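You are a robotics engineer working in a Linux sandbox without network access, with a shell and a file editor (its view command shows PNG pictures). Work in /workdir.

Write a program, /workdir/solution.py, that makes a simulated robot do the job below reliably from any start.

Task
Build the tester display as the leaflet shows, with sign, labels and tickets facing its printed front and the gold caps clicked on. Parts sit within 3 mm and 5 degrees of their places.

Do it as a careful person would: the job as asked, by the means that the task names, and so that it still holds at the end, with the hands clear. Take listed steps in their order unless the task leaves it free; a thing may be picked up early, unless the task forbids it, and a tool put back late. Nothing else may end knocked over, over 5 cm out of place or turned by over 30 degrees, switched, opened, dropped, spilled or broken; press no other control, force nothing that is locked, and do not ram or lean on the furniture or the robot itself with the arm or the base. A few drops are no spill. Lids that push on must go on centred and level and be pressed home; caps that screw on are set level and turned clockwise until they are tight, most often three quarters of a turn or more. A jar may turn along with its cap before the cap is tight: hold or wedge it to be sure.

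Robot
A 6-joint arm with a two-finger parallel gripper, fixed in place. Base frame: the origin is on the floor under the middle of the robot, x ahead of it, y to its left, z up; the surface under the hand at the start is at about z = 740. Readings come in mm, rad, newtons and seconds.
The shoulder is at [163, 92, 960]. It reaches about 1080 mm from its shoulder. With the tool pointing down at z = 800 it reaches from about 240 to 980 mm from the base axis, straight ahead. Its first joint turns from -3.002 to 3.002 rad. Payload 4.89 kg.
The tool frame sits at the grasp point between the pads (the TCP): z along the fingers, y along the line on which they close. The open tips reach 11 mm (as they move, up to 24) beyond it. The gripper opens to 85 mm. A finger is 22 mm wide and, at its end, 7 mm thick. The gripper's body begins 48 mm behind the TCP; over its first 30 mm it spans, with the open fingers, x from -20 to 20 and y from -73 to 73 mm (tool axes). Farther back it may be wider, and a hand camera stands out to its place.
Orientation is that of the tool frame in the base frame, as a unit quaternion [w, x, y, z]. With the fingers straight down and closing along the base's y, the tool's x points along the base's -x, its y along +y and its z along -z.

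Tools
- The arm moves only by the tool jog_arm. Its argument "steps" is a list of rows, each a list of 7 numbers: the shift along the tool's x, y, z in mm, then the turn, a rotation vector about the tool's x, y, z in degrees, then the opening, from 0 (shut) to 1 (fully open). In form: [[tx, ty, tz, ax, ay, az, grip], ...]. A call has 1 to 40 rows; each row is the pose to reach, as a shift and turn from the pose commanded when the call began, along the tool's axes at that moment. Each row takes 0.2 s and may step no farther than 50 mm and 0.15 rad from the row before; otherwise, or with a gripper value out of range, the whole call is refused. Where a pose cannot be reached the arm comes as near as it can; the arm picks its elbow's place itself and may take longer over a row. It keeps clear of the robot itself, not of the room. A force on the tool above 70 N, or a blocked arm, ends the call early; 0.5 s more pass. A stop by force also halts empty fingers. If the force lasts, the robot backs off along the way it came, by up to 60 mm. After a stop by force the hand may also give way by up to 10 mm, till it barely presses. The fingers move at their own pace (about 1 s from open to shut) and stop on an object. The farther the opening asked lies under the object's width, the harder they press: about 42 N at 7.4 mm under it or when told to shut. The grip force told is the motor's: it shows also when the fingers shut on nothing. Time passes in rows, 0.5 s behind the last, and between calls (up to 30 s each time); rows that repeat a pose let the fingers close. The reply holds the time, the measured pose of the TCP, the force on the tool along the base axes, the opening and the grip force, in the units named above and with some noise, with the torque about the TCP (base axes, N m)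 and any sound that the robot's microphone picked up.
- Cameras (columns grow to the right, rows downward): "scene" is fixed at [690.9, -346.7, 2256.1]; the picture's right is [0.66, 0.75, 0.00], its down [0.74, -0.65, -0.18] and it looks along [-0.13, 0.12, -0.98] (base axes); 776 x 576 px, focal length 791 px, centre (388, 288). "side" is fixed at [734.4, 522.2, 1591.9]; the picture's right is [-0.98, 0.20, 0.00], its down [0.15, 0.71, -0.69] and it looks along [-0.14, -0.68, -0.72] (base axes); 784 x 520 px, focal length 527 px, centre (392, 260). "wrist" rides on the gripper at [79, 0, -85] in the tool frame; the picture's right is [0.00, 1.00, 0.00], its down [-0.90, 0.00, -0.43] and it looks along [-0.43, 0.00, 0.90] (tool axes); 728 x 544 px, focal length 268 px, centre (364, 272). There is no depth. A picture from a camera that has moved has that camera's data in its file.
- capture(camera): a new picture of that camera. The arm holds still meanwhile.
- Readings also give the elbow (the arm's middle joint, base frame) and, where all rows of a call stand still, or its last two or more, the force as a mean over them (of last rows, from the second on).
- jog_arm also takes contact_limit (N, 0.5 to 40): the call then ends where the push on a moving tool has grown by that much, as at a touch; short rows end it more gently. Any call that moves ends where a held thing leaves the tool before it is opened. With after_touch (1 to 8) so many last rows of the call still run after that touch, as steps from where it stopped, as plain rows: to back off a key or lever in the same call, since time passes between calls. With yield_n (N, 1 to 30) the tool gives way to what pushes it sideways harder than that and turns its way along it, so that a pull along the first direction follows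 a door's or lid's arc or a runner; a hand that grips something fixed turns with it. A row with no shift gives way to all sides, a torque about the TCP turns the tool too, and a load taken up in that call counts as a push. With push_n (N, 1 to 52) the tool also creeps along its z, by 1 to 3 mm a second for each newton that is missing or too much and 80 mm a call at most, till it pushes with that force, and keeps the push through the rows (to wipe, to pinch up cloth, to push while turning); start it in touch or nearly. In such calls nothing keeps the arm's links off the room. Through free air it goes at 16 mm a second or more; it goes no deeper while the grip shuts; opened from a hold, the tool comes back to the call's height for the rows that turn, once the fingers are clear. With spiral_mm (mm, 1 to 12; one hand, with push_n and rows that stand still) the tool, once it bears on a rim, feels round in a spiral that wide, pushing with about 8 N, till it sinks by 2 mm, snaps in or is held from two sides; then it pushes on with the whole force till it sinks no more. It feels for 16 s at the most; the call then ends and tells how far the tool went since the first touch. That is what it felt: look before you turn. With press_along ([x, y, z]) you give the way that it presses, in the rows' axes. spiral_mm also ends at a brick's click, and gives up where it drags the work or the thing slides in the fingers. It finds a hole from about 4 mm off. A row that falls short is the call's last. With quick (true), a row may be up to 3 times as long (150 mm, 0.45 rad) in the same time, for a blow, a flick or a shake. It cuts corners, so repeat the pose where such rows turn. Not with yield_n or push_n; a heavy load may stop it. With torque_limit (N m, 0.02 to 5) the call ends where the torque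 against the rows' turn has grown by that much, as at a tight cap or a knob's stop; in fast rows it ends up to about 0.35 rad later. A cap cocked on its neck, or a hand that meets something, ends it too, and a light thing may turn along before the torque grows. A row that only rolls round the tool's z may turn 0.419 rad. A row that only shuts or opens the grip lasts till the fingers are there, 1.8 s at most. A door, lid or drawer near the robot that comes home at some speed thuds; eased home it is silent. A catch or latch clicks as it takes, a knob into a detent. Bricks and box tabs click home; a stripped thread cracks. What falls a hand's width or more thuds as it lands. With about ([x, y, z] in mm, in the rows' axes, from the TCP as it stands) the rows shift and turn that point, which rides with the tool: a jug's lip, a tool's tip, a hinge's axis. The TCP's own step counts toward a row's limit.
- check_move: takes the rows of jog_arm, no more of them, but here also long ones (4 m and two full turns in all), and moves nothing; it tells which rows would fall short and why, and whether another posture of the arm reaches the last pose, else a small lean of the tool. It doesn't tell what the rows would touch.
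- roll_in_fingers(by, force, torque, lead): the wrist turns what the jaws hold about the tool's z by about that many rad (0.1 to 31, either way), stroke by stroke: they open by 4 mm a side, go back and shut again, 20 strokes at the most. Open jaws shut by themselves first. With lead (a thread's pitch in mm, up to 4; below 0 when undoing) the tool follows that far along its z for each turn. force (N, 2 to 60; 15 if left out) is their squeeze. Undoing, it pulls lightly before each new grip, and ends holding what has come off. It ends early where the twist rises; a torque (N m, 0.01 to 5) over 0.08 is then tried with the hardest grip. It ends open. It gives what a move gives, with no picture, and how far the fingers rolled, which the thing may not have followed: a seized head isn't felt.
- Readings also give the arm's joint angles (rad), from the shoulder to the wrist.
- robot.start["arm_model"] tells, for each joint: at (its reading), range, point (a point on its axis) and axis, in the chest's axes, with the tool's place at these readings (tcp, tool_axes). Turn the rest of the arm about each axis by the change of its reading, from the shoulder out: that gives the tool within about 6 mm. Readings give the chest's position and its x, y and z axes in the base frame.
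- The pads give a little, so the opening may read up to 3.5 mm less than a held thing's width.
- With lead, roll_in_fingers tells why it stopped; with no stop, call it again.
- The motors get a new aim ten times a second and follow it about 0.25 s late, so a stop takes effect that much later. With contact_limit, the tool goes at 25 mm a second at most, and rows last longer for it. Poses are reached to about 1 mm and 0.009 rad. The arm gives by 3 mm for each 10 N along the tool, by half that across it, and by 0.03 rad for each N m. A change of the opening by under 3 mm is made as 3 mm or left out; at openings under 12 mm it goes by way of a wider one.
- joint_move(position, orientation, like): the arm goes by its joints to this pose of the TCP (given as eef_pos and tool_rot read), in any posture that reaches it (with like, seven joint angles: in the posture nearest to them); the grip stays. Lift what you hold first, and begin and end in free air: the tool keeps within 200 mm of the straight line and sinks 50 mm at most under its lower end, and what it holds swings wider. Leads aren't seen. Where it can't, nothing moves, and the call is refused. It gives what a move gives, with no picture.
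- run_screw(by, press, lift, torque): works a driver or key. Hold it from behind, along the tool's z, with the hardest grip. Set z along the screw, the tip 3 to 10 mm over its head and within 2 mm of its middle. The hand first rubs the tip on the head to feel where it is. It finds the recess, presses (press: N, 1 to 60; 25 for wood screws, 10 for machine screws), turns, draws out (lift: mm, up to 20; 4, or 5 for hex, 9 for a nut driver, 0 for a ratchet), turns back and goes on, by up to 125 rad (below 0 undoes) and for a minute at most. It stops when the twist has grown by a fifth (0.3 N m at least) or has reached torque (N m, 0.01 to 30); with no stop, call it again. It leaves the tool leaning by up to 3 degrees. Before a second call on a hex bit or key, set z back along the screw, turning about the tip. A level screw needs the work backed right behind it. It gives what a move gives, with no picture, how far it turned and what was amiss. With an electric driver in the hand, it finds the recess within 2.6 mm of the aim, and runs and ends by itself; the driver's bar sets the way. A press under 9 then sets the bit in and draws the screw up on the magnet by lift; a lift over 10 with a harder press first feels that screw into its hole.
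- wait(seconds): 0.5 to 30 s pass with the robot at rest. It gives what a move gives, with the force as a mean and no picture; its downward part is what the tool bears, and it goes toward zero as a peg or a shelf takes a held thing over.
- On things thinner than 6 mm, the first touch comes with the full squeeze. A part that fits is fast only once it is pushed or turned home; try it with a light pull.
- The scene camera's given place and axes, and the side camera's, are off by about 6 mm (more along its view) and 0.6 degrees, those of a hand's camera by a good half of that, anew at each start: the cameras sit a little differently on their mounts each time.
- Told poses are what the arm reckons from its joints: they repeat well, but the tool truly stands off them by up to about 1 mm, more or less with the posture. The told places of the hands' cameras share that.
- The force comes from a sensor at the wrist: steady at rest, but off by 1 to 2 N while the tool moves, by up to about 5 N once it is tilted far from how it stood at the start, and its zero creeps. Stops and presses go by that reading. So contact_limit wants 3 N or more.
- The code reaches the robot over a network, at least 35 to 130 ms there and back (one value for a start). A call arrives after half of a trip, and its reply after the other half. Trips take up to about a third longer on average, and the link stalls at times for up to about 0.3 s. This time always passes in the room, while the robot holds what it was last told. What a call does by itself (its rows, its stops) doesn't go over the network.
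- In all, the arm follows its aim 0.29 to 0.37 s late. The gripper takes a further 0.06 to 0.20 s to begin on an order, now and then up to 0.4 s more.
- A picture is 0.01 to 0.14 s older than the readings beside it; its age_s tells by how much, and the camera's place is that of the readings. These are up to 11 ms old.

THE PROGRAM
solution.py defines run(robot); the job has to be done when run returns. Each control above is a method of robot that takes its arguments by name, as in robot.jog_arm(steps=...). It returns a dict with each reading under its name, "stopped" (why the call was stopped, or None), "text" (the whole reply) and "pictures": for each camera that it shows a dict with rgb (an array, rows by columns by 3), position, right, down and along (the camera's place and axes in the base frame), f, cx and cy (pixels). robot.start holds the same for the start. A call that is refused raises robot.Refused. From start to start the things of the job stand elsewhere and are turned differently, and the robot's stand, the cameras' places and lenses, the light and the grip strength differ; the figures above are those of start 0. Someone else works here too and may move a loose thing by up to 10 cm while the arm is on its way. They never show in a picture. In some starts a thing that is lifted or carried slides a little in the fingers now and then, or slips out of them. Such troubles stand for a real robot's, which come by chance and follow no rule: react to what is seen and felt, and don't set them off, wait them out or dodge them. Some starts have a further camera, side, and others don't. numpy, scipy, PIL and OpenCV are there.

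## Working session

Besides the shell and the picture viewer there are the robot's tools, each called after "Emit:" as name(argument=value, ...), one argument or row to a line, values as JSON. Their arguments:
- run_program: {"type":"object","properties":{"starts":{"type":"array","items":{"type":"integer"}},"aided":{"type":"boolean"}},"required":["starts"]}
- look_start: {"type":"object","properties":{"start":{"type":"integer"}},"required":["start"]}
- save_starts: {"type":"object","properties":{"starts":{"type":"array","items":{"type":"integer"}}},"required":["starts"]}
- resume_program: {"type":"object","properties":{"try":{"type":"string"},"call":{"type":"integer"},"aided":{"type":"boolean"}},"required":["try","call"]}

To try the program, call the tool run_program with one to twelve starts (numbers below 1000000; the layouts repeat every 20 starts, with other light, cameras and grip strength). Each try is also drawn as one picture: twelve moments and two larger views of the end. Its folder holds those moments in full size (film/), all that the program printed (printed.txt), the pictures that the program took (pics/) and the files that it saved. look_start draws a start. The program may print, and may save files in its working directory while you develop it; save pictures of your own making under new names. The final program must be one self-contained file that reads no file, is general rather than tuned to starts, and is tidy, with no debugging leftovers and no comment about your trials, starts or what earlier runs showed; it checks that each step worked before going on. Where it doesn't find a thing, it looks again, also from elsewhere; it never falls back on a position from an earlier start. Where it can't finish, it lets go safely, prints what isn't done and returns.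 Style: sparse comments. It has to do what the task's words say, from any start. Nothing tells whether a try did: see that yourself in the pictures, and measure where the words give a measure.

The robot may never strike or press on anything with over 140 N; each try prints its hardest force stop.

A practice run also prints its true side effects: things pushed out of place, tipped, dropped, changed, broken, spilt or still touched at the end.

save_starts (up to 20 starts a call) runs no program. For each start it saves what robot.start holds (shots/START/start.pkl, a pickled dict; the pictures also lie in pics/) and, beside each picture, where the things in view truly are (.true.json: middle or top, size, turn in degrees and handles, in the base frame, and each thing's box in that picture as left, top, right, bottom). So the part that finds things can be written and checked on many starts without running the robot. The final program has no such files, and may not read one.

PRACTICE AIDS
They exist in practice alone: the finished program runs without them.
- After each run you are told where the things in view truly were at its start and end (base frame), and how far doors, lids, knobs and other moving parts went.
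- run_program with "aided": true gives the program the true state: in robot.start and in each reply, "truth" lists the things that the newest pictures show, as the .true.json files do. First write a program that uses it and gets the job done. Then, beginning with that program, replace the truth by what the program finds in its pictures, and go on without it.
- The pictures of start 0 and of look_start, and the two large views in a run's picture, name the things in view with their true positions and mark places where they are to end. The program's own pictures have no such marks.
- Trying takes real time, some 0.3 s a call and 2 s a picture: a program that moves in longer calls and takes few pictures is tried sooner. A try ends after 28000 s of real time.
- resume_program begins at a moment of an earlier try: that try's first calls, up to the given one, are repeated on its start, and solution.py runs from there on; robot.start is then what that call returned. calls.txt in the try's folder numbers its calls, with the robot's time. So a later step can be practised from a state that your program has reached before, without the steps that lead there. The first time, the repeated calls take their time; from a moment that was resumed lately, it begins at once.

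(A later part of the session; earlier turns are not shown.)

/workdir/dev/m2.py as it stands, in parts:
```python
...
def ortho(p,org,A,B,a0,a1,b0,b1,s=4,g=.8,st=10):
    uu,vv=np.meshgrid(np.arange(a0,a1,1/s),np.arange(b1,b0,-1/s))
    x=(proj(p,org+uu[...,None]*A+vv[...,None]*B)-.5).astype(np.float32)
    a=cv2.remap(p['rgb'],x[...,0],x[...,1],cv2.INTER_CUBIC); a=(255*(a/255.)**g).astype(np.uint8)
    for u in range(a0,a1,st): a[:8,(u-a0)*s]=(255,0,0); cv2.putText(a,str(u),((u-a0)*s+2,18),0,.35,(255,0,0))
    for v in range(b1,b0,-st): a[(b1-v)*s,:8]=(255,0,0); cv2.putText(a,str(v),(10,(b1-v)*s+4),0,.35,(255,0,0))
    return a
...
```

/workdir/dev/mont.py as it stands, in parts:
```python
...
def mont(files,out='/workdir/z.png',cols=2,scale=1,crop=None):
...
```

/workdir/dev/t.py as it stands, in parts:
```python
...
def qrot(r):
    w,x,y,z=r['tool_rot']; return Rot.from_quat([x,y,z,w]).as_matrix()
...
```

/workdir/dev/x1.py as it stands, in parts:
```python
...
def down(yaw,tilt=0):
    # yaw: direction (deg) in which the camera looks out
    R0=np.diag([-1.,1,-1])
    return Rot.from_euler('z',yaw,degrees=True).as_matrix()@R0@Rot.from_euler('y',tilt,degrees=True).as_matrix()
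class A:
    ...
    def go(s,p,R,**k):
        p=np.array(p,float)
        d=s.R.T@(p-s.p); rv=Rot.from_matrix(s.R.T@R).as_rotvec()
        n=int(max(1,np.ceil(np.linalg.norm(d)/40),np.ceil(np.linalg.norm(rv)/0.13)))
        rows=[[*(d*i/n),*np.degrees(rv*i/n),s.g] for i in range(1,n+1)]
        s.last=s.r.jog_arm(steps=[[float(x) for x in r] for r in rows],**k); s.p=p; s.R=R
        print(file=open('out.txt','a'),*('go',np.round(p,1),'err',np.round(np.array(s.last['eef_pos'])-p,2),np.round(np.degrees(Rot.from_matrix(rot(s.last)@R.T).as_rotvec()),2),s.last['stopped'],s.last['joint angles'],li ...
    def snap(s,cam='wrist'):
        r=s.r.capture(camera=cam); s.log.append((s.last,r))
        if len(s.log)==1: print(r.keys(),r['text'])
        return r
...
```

View /workdir/z.png

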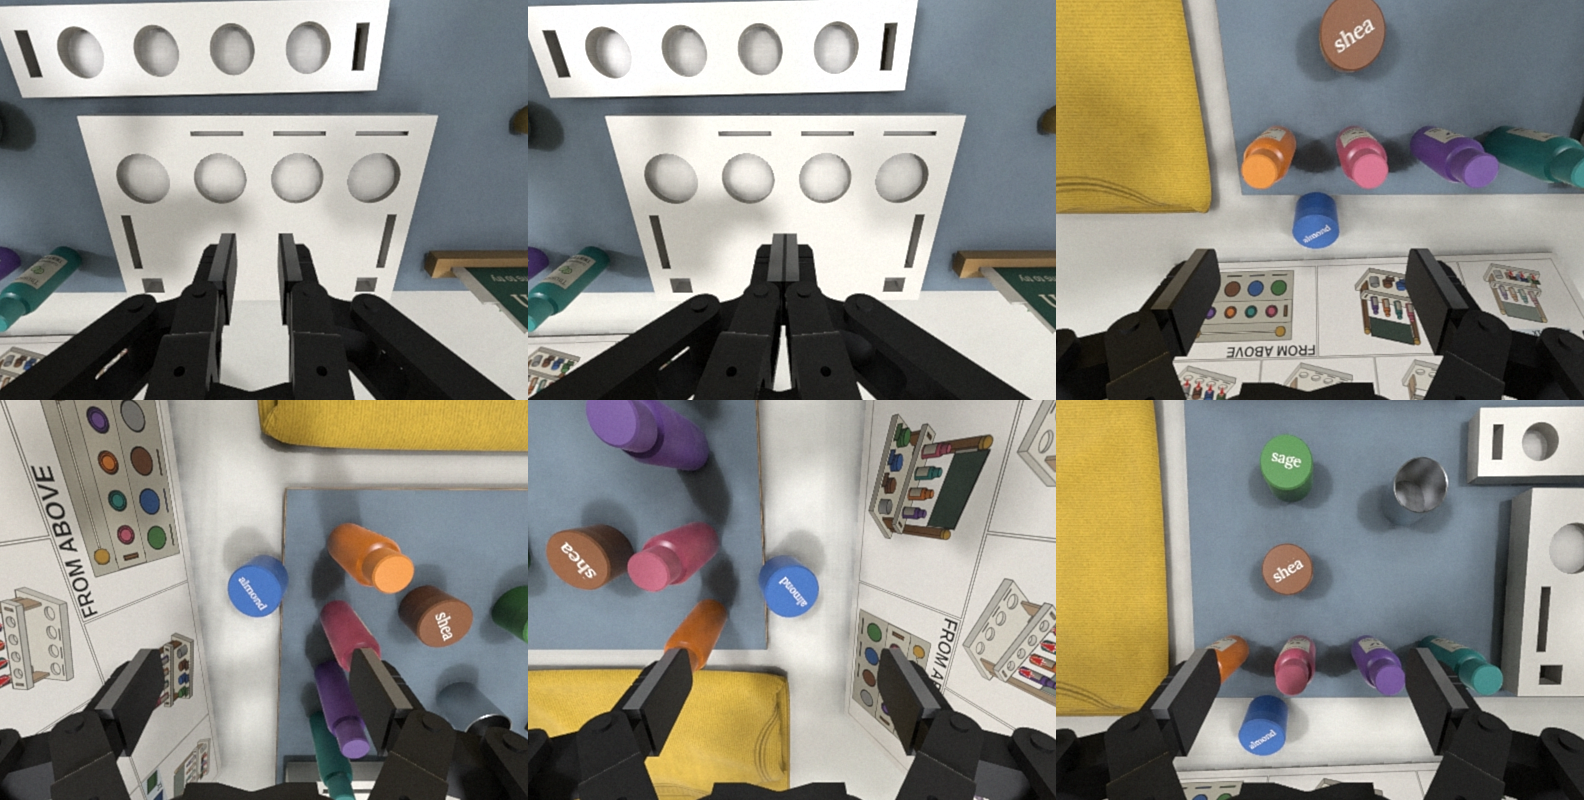

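View /workdir/z1.png

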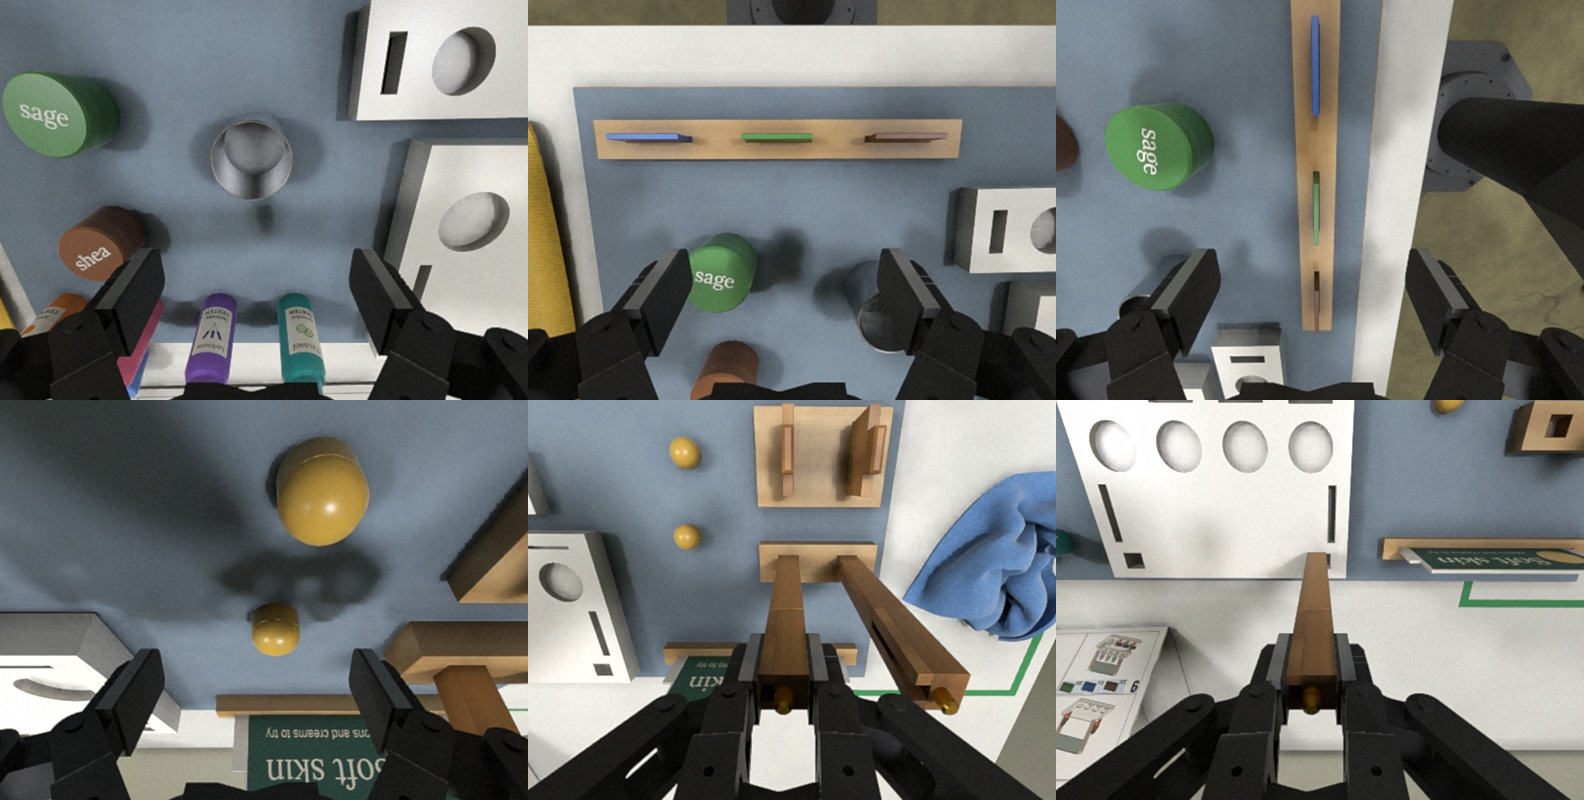

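View /workdir/z2.png

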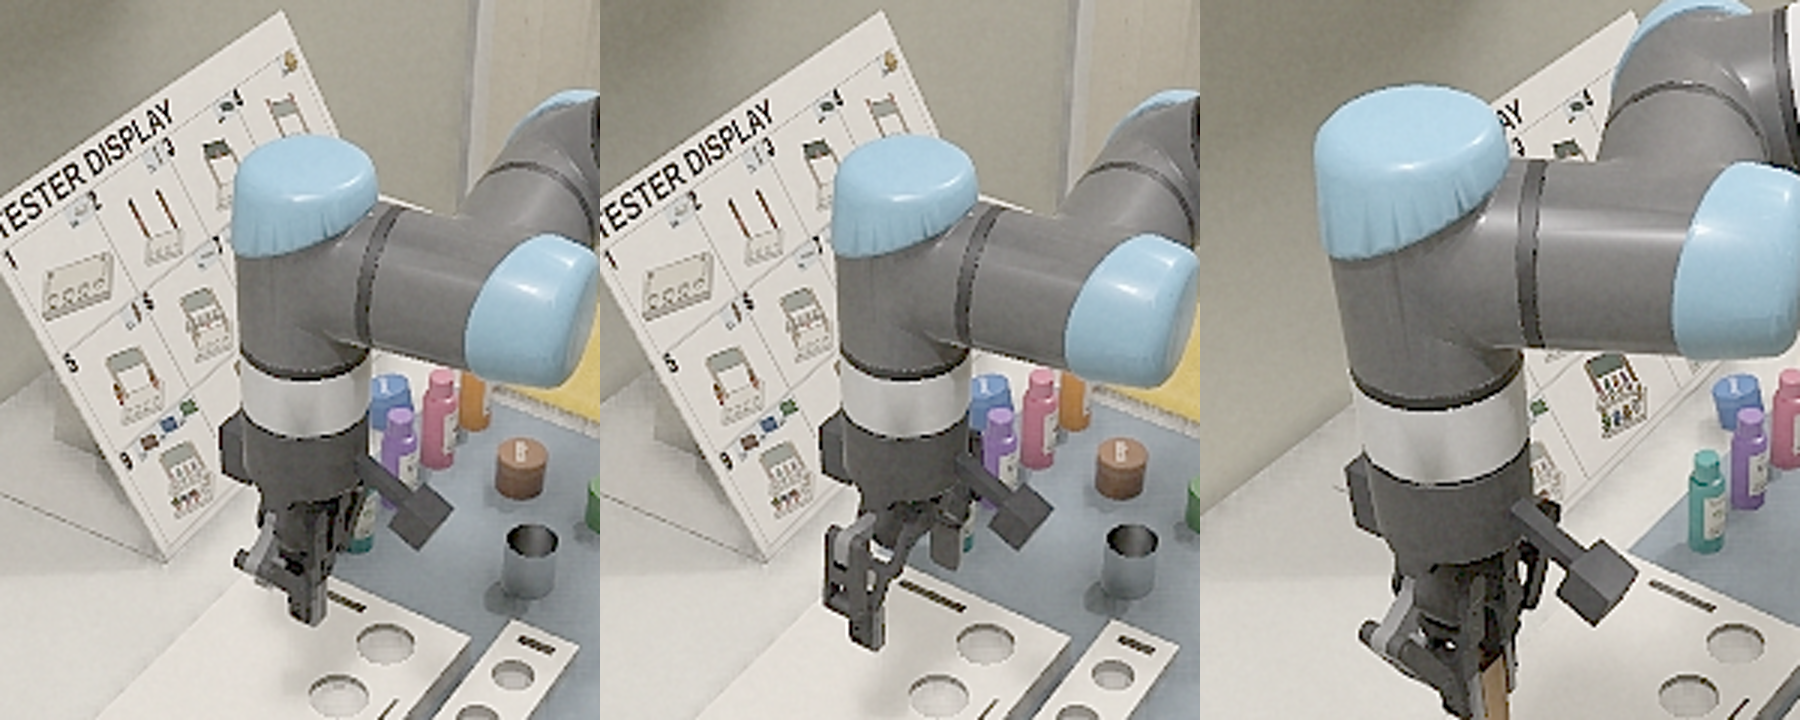

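```bash
cd /workdir; tail -5 runs/005_start0/calls.txt | cut -c1-200; cat > dev/x3.py <<'EOF'
import sys; sys.path.insert(0,'/workdir/dev')
from x1 import *
def run(robot):
    a=A(robot); a.g=0
    o=np.array([873,-78,0]); U=np.array([-1,-1,0])/2**.5; V=np.array([1,-1,0])/2**.5; Z=np.array([0,0,1.])
    S=np.array([616.68,-247.19,0])-107.5*U+71*V
    R=down(-45)
    def show(n,r):
        d=np.array(r['eef_pos'])-S; F=np.array(r['force'])
        print(n,np.round([d@U,d@V,d[2]],1),np.round([F@U,F@V,F[2]],1),r['stopped'] and r['stopped'][:150],r['time'],[l for l in r['text'].split('\n') if l.split(':')[0] not in('time','eef_pos','tool_rot','force','moment','width','grip_force','joint angles','elbow','chest position','chest axes') and 'joints allow' not in l and not l.startswith('stopped')])
    def sync(r): a.last=r; a.p=np.array(r['eef_pos'],float)
    for du,dv in [(0,0),(1,0),(-1,0),(0,1),(0,-1),(2,0),(0,2)]:
        a.go(S+du*U+dv*V+981*Z,R)
        r=robot.jog_arm(steps=[[0,0,k,0,0,0,0] for k in (2,4,6,8,10,12,14)],contact_limit=4); show((du,dv),r); sync(r)
        a.go(a.p*[1,1,0]+981*Z,R)
    a.go(S+2*U+1.5*V+978*Z,R)
    r=robot.jog_arm(steps=[[0,0,0,0,0,0,0]]*5,push_n=10,spiral_mm=4); show('spiral',r); sync(r)
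    r=robot.jog_arm(steps=[[0,0,0,0,0,0,0]]*10,push_n=20); show('push',r); sync(r)
    r=robot.jog_arm(steps=[[0,0,0,0,0,0,.4]]); show('open',r); sync(r); a.g=.4
    a.go(a.p+50*Z,R); a.snap()
    a.go([650,150,1150],R)
    c=robot.start_side if hasattr(robot,'start_side') else np.array([734.4,522.2,1591.9])
    T=np.array([640,200,1200.]); mid=T+[0,-60,60]
    d=mid-c; d/=np.linalg.norm(d); z=-Z-d*(-Z@d); z/=np.linalg.norm(z)
    y=-d; Ra=np.array([np.cross(y,z),y,z]).T
    a.go(T,Ra); a.snap('side')
    a.go(T,Ra@Rot.from_euler('z',90,degrees=True).as_matrix())
    for w in (0,30,55,85):
        a.g=w/85; a.last=robot.jog_arm(steps=[[0,0,0,0,0,0,a.g]]); a.snap('side')
    pickle.dump(a.log,open('log.pkl','wb'))
EOF
cp dev/x3.py solution.py
```

```text
64 71.1 s capture
65 72.8 s jog_arm
66 72.9 s capture
67 73.8 s jog_arm
68 73.9 s capture
```

Emit:
resume_program(
  try="005_start0",
  call=67,
)

```text
start 0: the program crashed; ended at 128 s after 28 calls; force stops 0; side effects: none; picture: runs/006_start0/film.png
truly, at the start (base frame, mm): shelf support middle [786.0, 143.0, 796.0], turned -135.0 degrees; grooved post middle [853.0, 76.0, 862.0], turned -135.0 degrees; shelf support middle [744.0, 100.0, 796.0], turned -135.0 degrees; grooved post middle [811.0, 33.0, 862.0], turned -135.0 degrees; display shelf middle [491.0, -184.0, 758.0], turned -134.0 degrees; header sign middle [873.0, -78.0, 797.0], turned -135.0 degrees; pink tester middle [419.0, -522.0, 793.0], turned -127.0 degrees; teal tester middle [511.0, -430.0, 793.0], turned -147.0 degrees; orange tester middle [373.0, -568.0, 793.0], turned -120.0 degrees; purple tester middle [465.0, -476.0, 793.0], turned -141.0 degrees; green cream pot middle [299.0, -414.0, 767.0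], turned 32.0 degrees; green name ticket middle [267.0, -327.0, 767.0], turned -135.0 degrees; blue cream pot middle [444.0, -594.0, 762.0], turned 81.0 degrees; blue name ticket middle [214.0, -380.0, 767.0], turned -135.0 degrees; brown cream pot middle [359.0, -474.0, 767.0], turned 76.0 degrees; brown name ticket middle [320.0, -274.0, 767.0], turned -135.0 degrees
truly, at the end (base frame, mm): shelf support middle [786.0, 143.0, 796.0], turned -135.0 degrees; grooved post middle [853.0, 76.0, 862.0], turned -135.0 degrees; shelf support middle [744.0, 100.0, 796.0], turned -135.0 degrees; grooved post middle [803.0, -168.0, 837.0], turned -127.0 degrees; display shelf middle [491.0, -184.0, 758.0], turned -134.0 degrees; header sign middle [874.0, -79.0, 797.0], turned -135.0 degrees; pink tester middle [419.0, -522.0, 793.0], turned -127.0 degrees; teal tester middle [511.0, -430.0, 793.0], turned -147.0 degrees; orange tester middle [373.0, -568.0, 793.0], turned -120.0 degrees; purple tester middle [465.0, -476.0, 793.0], turned -141.0 degrees; green cream pot middle [299.0, -414.0, 767.0], turned 32.0 degrees; green name ticket middle [267.0, -327.0, 767.0], turned -135.0 degrees; blue cream pot middle [444.0, -594.0, 762.0], turned 81.0 degrees; blue name ticket middle [214.0, -380.0, 767.0], turned -135.0 degrees; brown cream pot middle [359.0, -474.0, 767.0], turned 76.0 degrees; brown name ticket middle [320.0, -274.0, 767.0], turned -135.0 degrees
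(0, 0) [ 2.000e-01 -7.000e-01  9.671e+02] [-0.4 -0.1 -0.6] None 76.9 []
(1, 0) [ 4.00e-01 -4.00e-01  9.67e+02] [-0.4 -0.  -0.7] None 80.8 []
(-1, 0) [-6.000e-01  7.000e-01  9.755e+02] [-0.1 -0.7  1.7] stopped in row 5: the force on the tool changed by as much as was asked; the commanded pose now lies on the row's line, as far along as the tool got 84.3 []
(0, 1) [2.000e-01 4.000e-01 9.669e+02] [-0.4  0.2 -0.5] None 88.3 []
(0, -1) [ 2.000e-01 -4.000e-01  9.675e+02] [ 0.6  0.1 -0.2] None 92.3 []
(2, 0) [ 1.800e+00 -3.000e-01  9.771e+02] [-0.2 -0.1  0.8] stopped in row 5: the force on the tool changed by as much as was asked; the commanded pose now lies on the row's line, as far along as the tool got 95.6 []
(0, 2) [-4.000e-01  1.900e+00  9.671e+02] [-0.2 -0.5 -0.3] None 99.6 []
spiral [  2.6   2.8 976.7] [-0.1 -1.1  7.3] None 118.8 ['mean force: [0.12, 0.14, 7.35]', 'the tool went since the first touch: [0.5, -0.6, -0.3]']
push [  2.1   3.  976.6] [ 0.2 -2.1 18.7] None 121.5 ['mean force: [-1.26, 1.4, 18.02]']
open [  2.1   3.7 976.3] [ 0.2  0.1 -0.4] None 123.2 ['mean force: [0.01, -0.03, -0.13]']
dict_keys(['stopped', 'text', 'taken', 'pictures']) taken
Traceback (most recent call last):
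  File "solution.py", line 24, in run
    d=mid-c; d/=np.linalg.norm(d); z=-Z-d*(-Z@d); z/=np.linalg.norm(z)
      ~~~^~
TypeError: unsupported operand type(s) for -: 'float' and 'function'
```

```bash
cd /workdir; cat > dev/x4.py <<'EOF'
import sys; sys.path.insert(0,'/workdir/dev')
from x1 import *
def run(robot):
    a=A(robot); Z=np.array([0,0,1.])
    a.go([505,-296,1150],a.R); a.go([650,150,1150],down(-45))
    c=np.array([734.4,522.2,1591.9])
    T=np.array([640,250,1200.]); mid=T+[0,-60,60]
    d=mid-c; d/=np.linalg.norm(d); z=-Z-d*(-Z@d); z/=np.linalg.norm(z)
    y=-d; Ra=np.array([np.cross(y,z),y,z]).T
    a.go(T,Ra); a.snap('side'); a.snap('wrist')
    a.go(T,Ra@Rot.from_euler('z',90,degrees=True).as_matrix())
    for w in (0,30,55,85):
        a.g=w/85; a.last=robot.jog_arm(steps=[[0,0,0,0,0,0,a.g]]); a.snap('side')
    pickle.dump(a.log,open('log.pkl','wb'))
EOF
cp dev/x4.py solution.py
```

```text
(no output)
```

Emit:
run_program(
  starts=[0],
  aided=true,
)

```text
start 0: the program ran to its end; ended at 17 s after 14 calls; force stops 0; side effects: none; picture: runs/007_start0/film.png
truly, at the start (base frame, mm): shelf support middle [786.0, 143.0, 796.0], turned -135.0 degrees; grooved post middle [853.0, 76.0, 862.0], turned -135.0 degrees; shelf support middle [744.0, 100.0, 796.0], turned -135.0 degrees; grooved post middle [811.0, 33.0, 862.0], turned -135.0 degrees; display shelf middle [491.0, -184.0, 758.0], turned -134.0 degrees; header sign middle [873.0, -78.0, 797.0], turned -135.0 degrees; pink tester middle [419.0, -522.0, 793.0], turned -127.0 degrees; teal tester middle [511.0, -430.0, 793.0], turned -147.0 degrees; orange tester middle [373.0, -568.0, 793.0], turned -120.0 degrees; purple tester middle [465.0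, -476.0, 793.0], turned -141.0 degrees; green cream pot middle [299.0, -414.0, 767.0], turned 32.0 degrees; green name ticket middle [267.0, -327.0, 767.0], turned -135.0 degrees; blue cream pot middle [444.0, -594.0, 762.0], turned 81.0 degrees; blue name ticket middle [214.0, -380.0, 767.0], turned -135.0 degrees; brown cream pot middle [359.0, -474.0, 767.0], turned 76.0 degrees; brown name ticket middle [320.0, -274.0, 767.0], turned -135.0 degrees
truly, at the end (base frame, mm): shelf support middle [786.0, 143.0, 796.0], turned -135.0 degrees; grooved post middle [853.0, 76.0, 862.0], turned -135.0 degrees; shelf support middle [744.0, 100.0, 796.0], turned -135.0 degrees; grooved post middle [811.0, 33.0, 862.0], turned -135.0 degrees; display shelf middle [491.0, -184.0, 758.0], turned -134.0 degrees; header sign middle [873.0, -78.0, 797.0], turned -135.0 degrees; pink tester middle [419.0, -522.0, 793.0], turned -127.0 degrees; teal tester middle [511.0, -430.0, 793.0], turned -147.0 degrees; orange tester middle [373.0, -568.0, 793.0], turned -120.0 degrees; purple tester middle [465.0, -476.0, 793.0], turned -141.0 degrees; green cream pot middle [299.0, -414.0, 767.0], turned 32.0 degrees; green name ticket middle [267.0, -327.0, 767.0], turned -135.0 degrees; blue cream pot middle [444.0, -594.0, 762.0], turned 81.0 degrees; blue name ticket middle [214.0, -380.0, 767.0], turned -135.0 degrees; brown cream pot middle [359.0, -474.0, 767.0], turned 76.0 degrees; brown name ticket middle [320.0, -274.0, 767.0], turned -135.0 degrees
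dict_keys(['stopped', 'text', 'taken', 'truth', 'pictures']) taken
```

```bash
cd /workdir; cat > dev/m3.py <<'EOF'
from m2 import *
L=pickle.load(open('runs/007_start0/log.pkl','rb'))
out=[]
for k,ax in ((0,0),(2,1),(3,1),(4,1)):
    r,c=L[k]; R=qrot(r); p=c['pictures']['side']
    out.append(ortho(p,np.array(r['eef_pos']),R[:,ax],-R[:,2],-120,120,-40,220,3,g=.5,st=20))
mont(out,'z.png',cols=2)
EOF
python3 dev/m3.py
```

```text
(no output)
```

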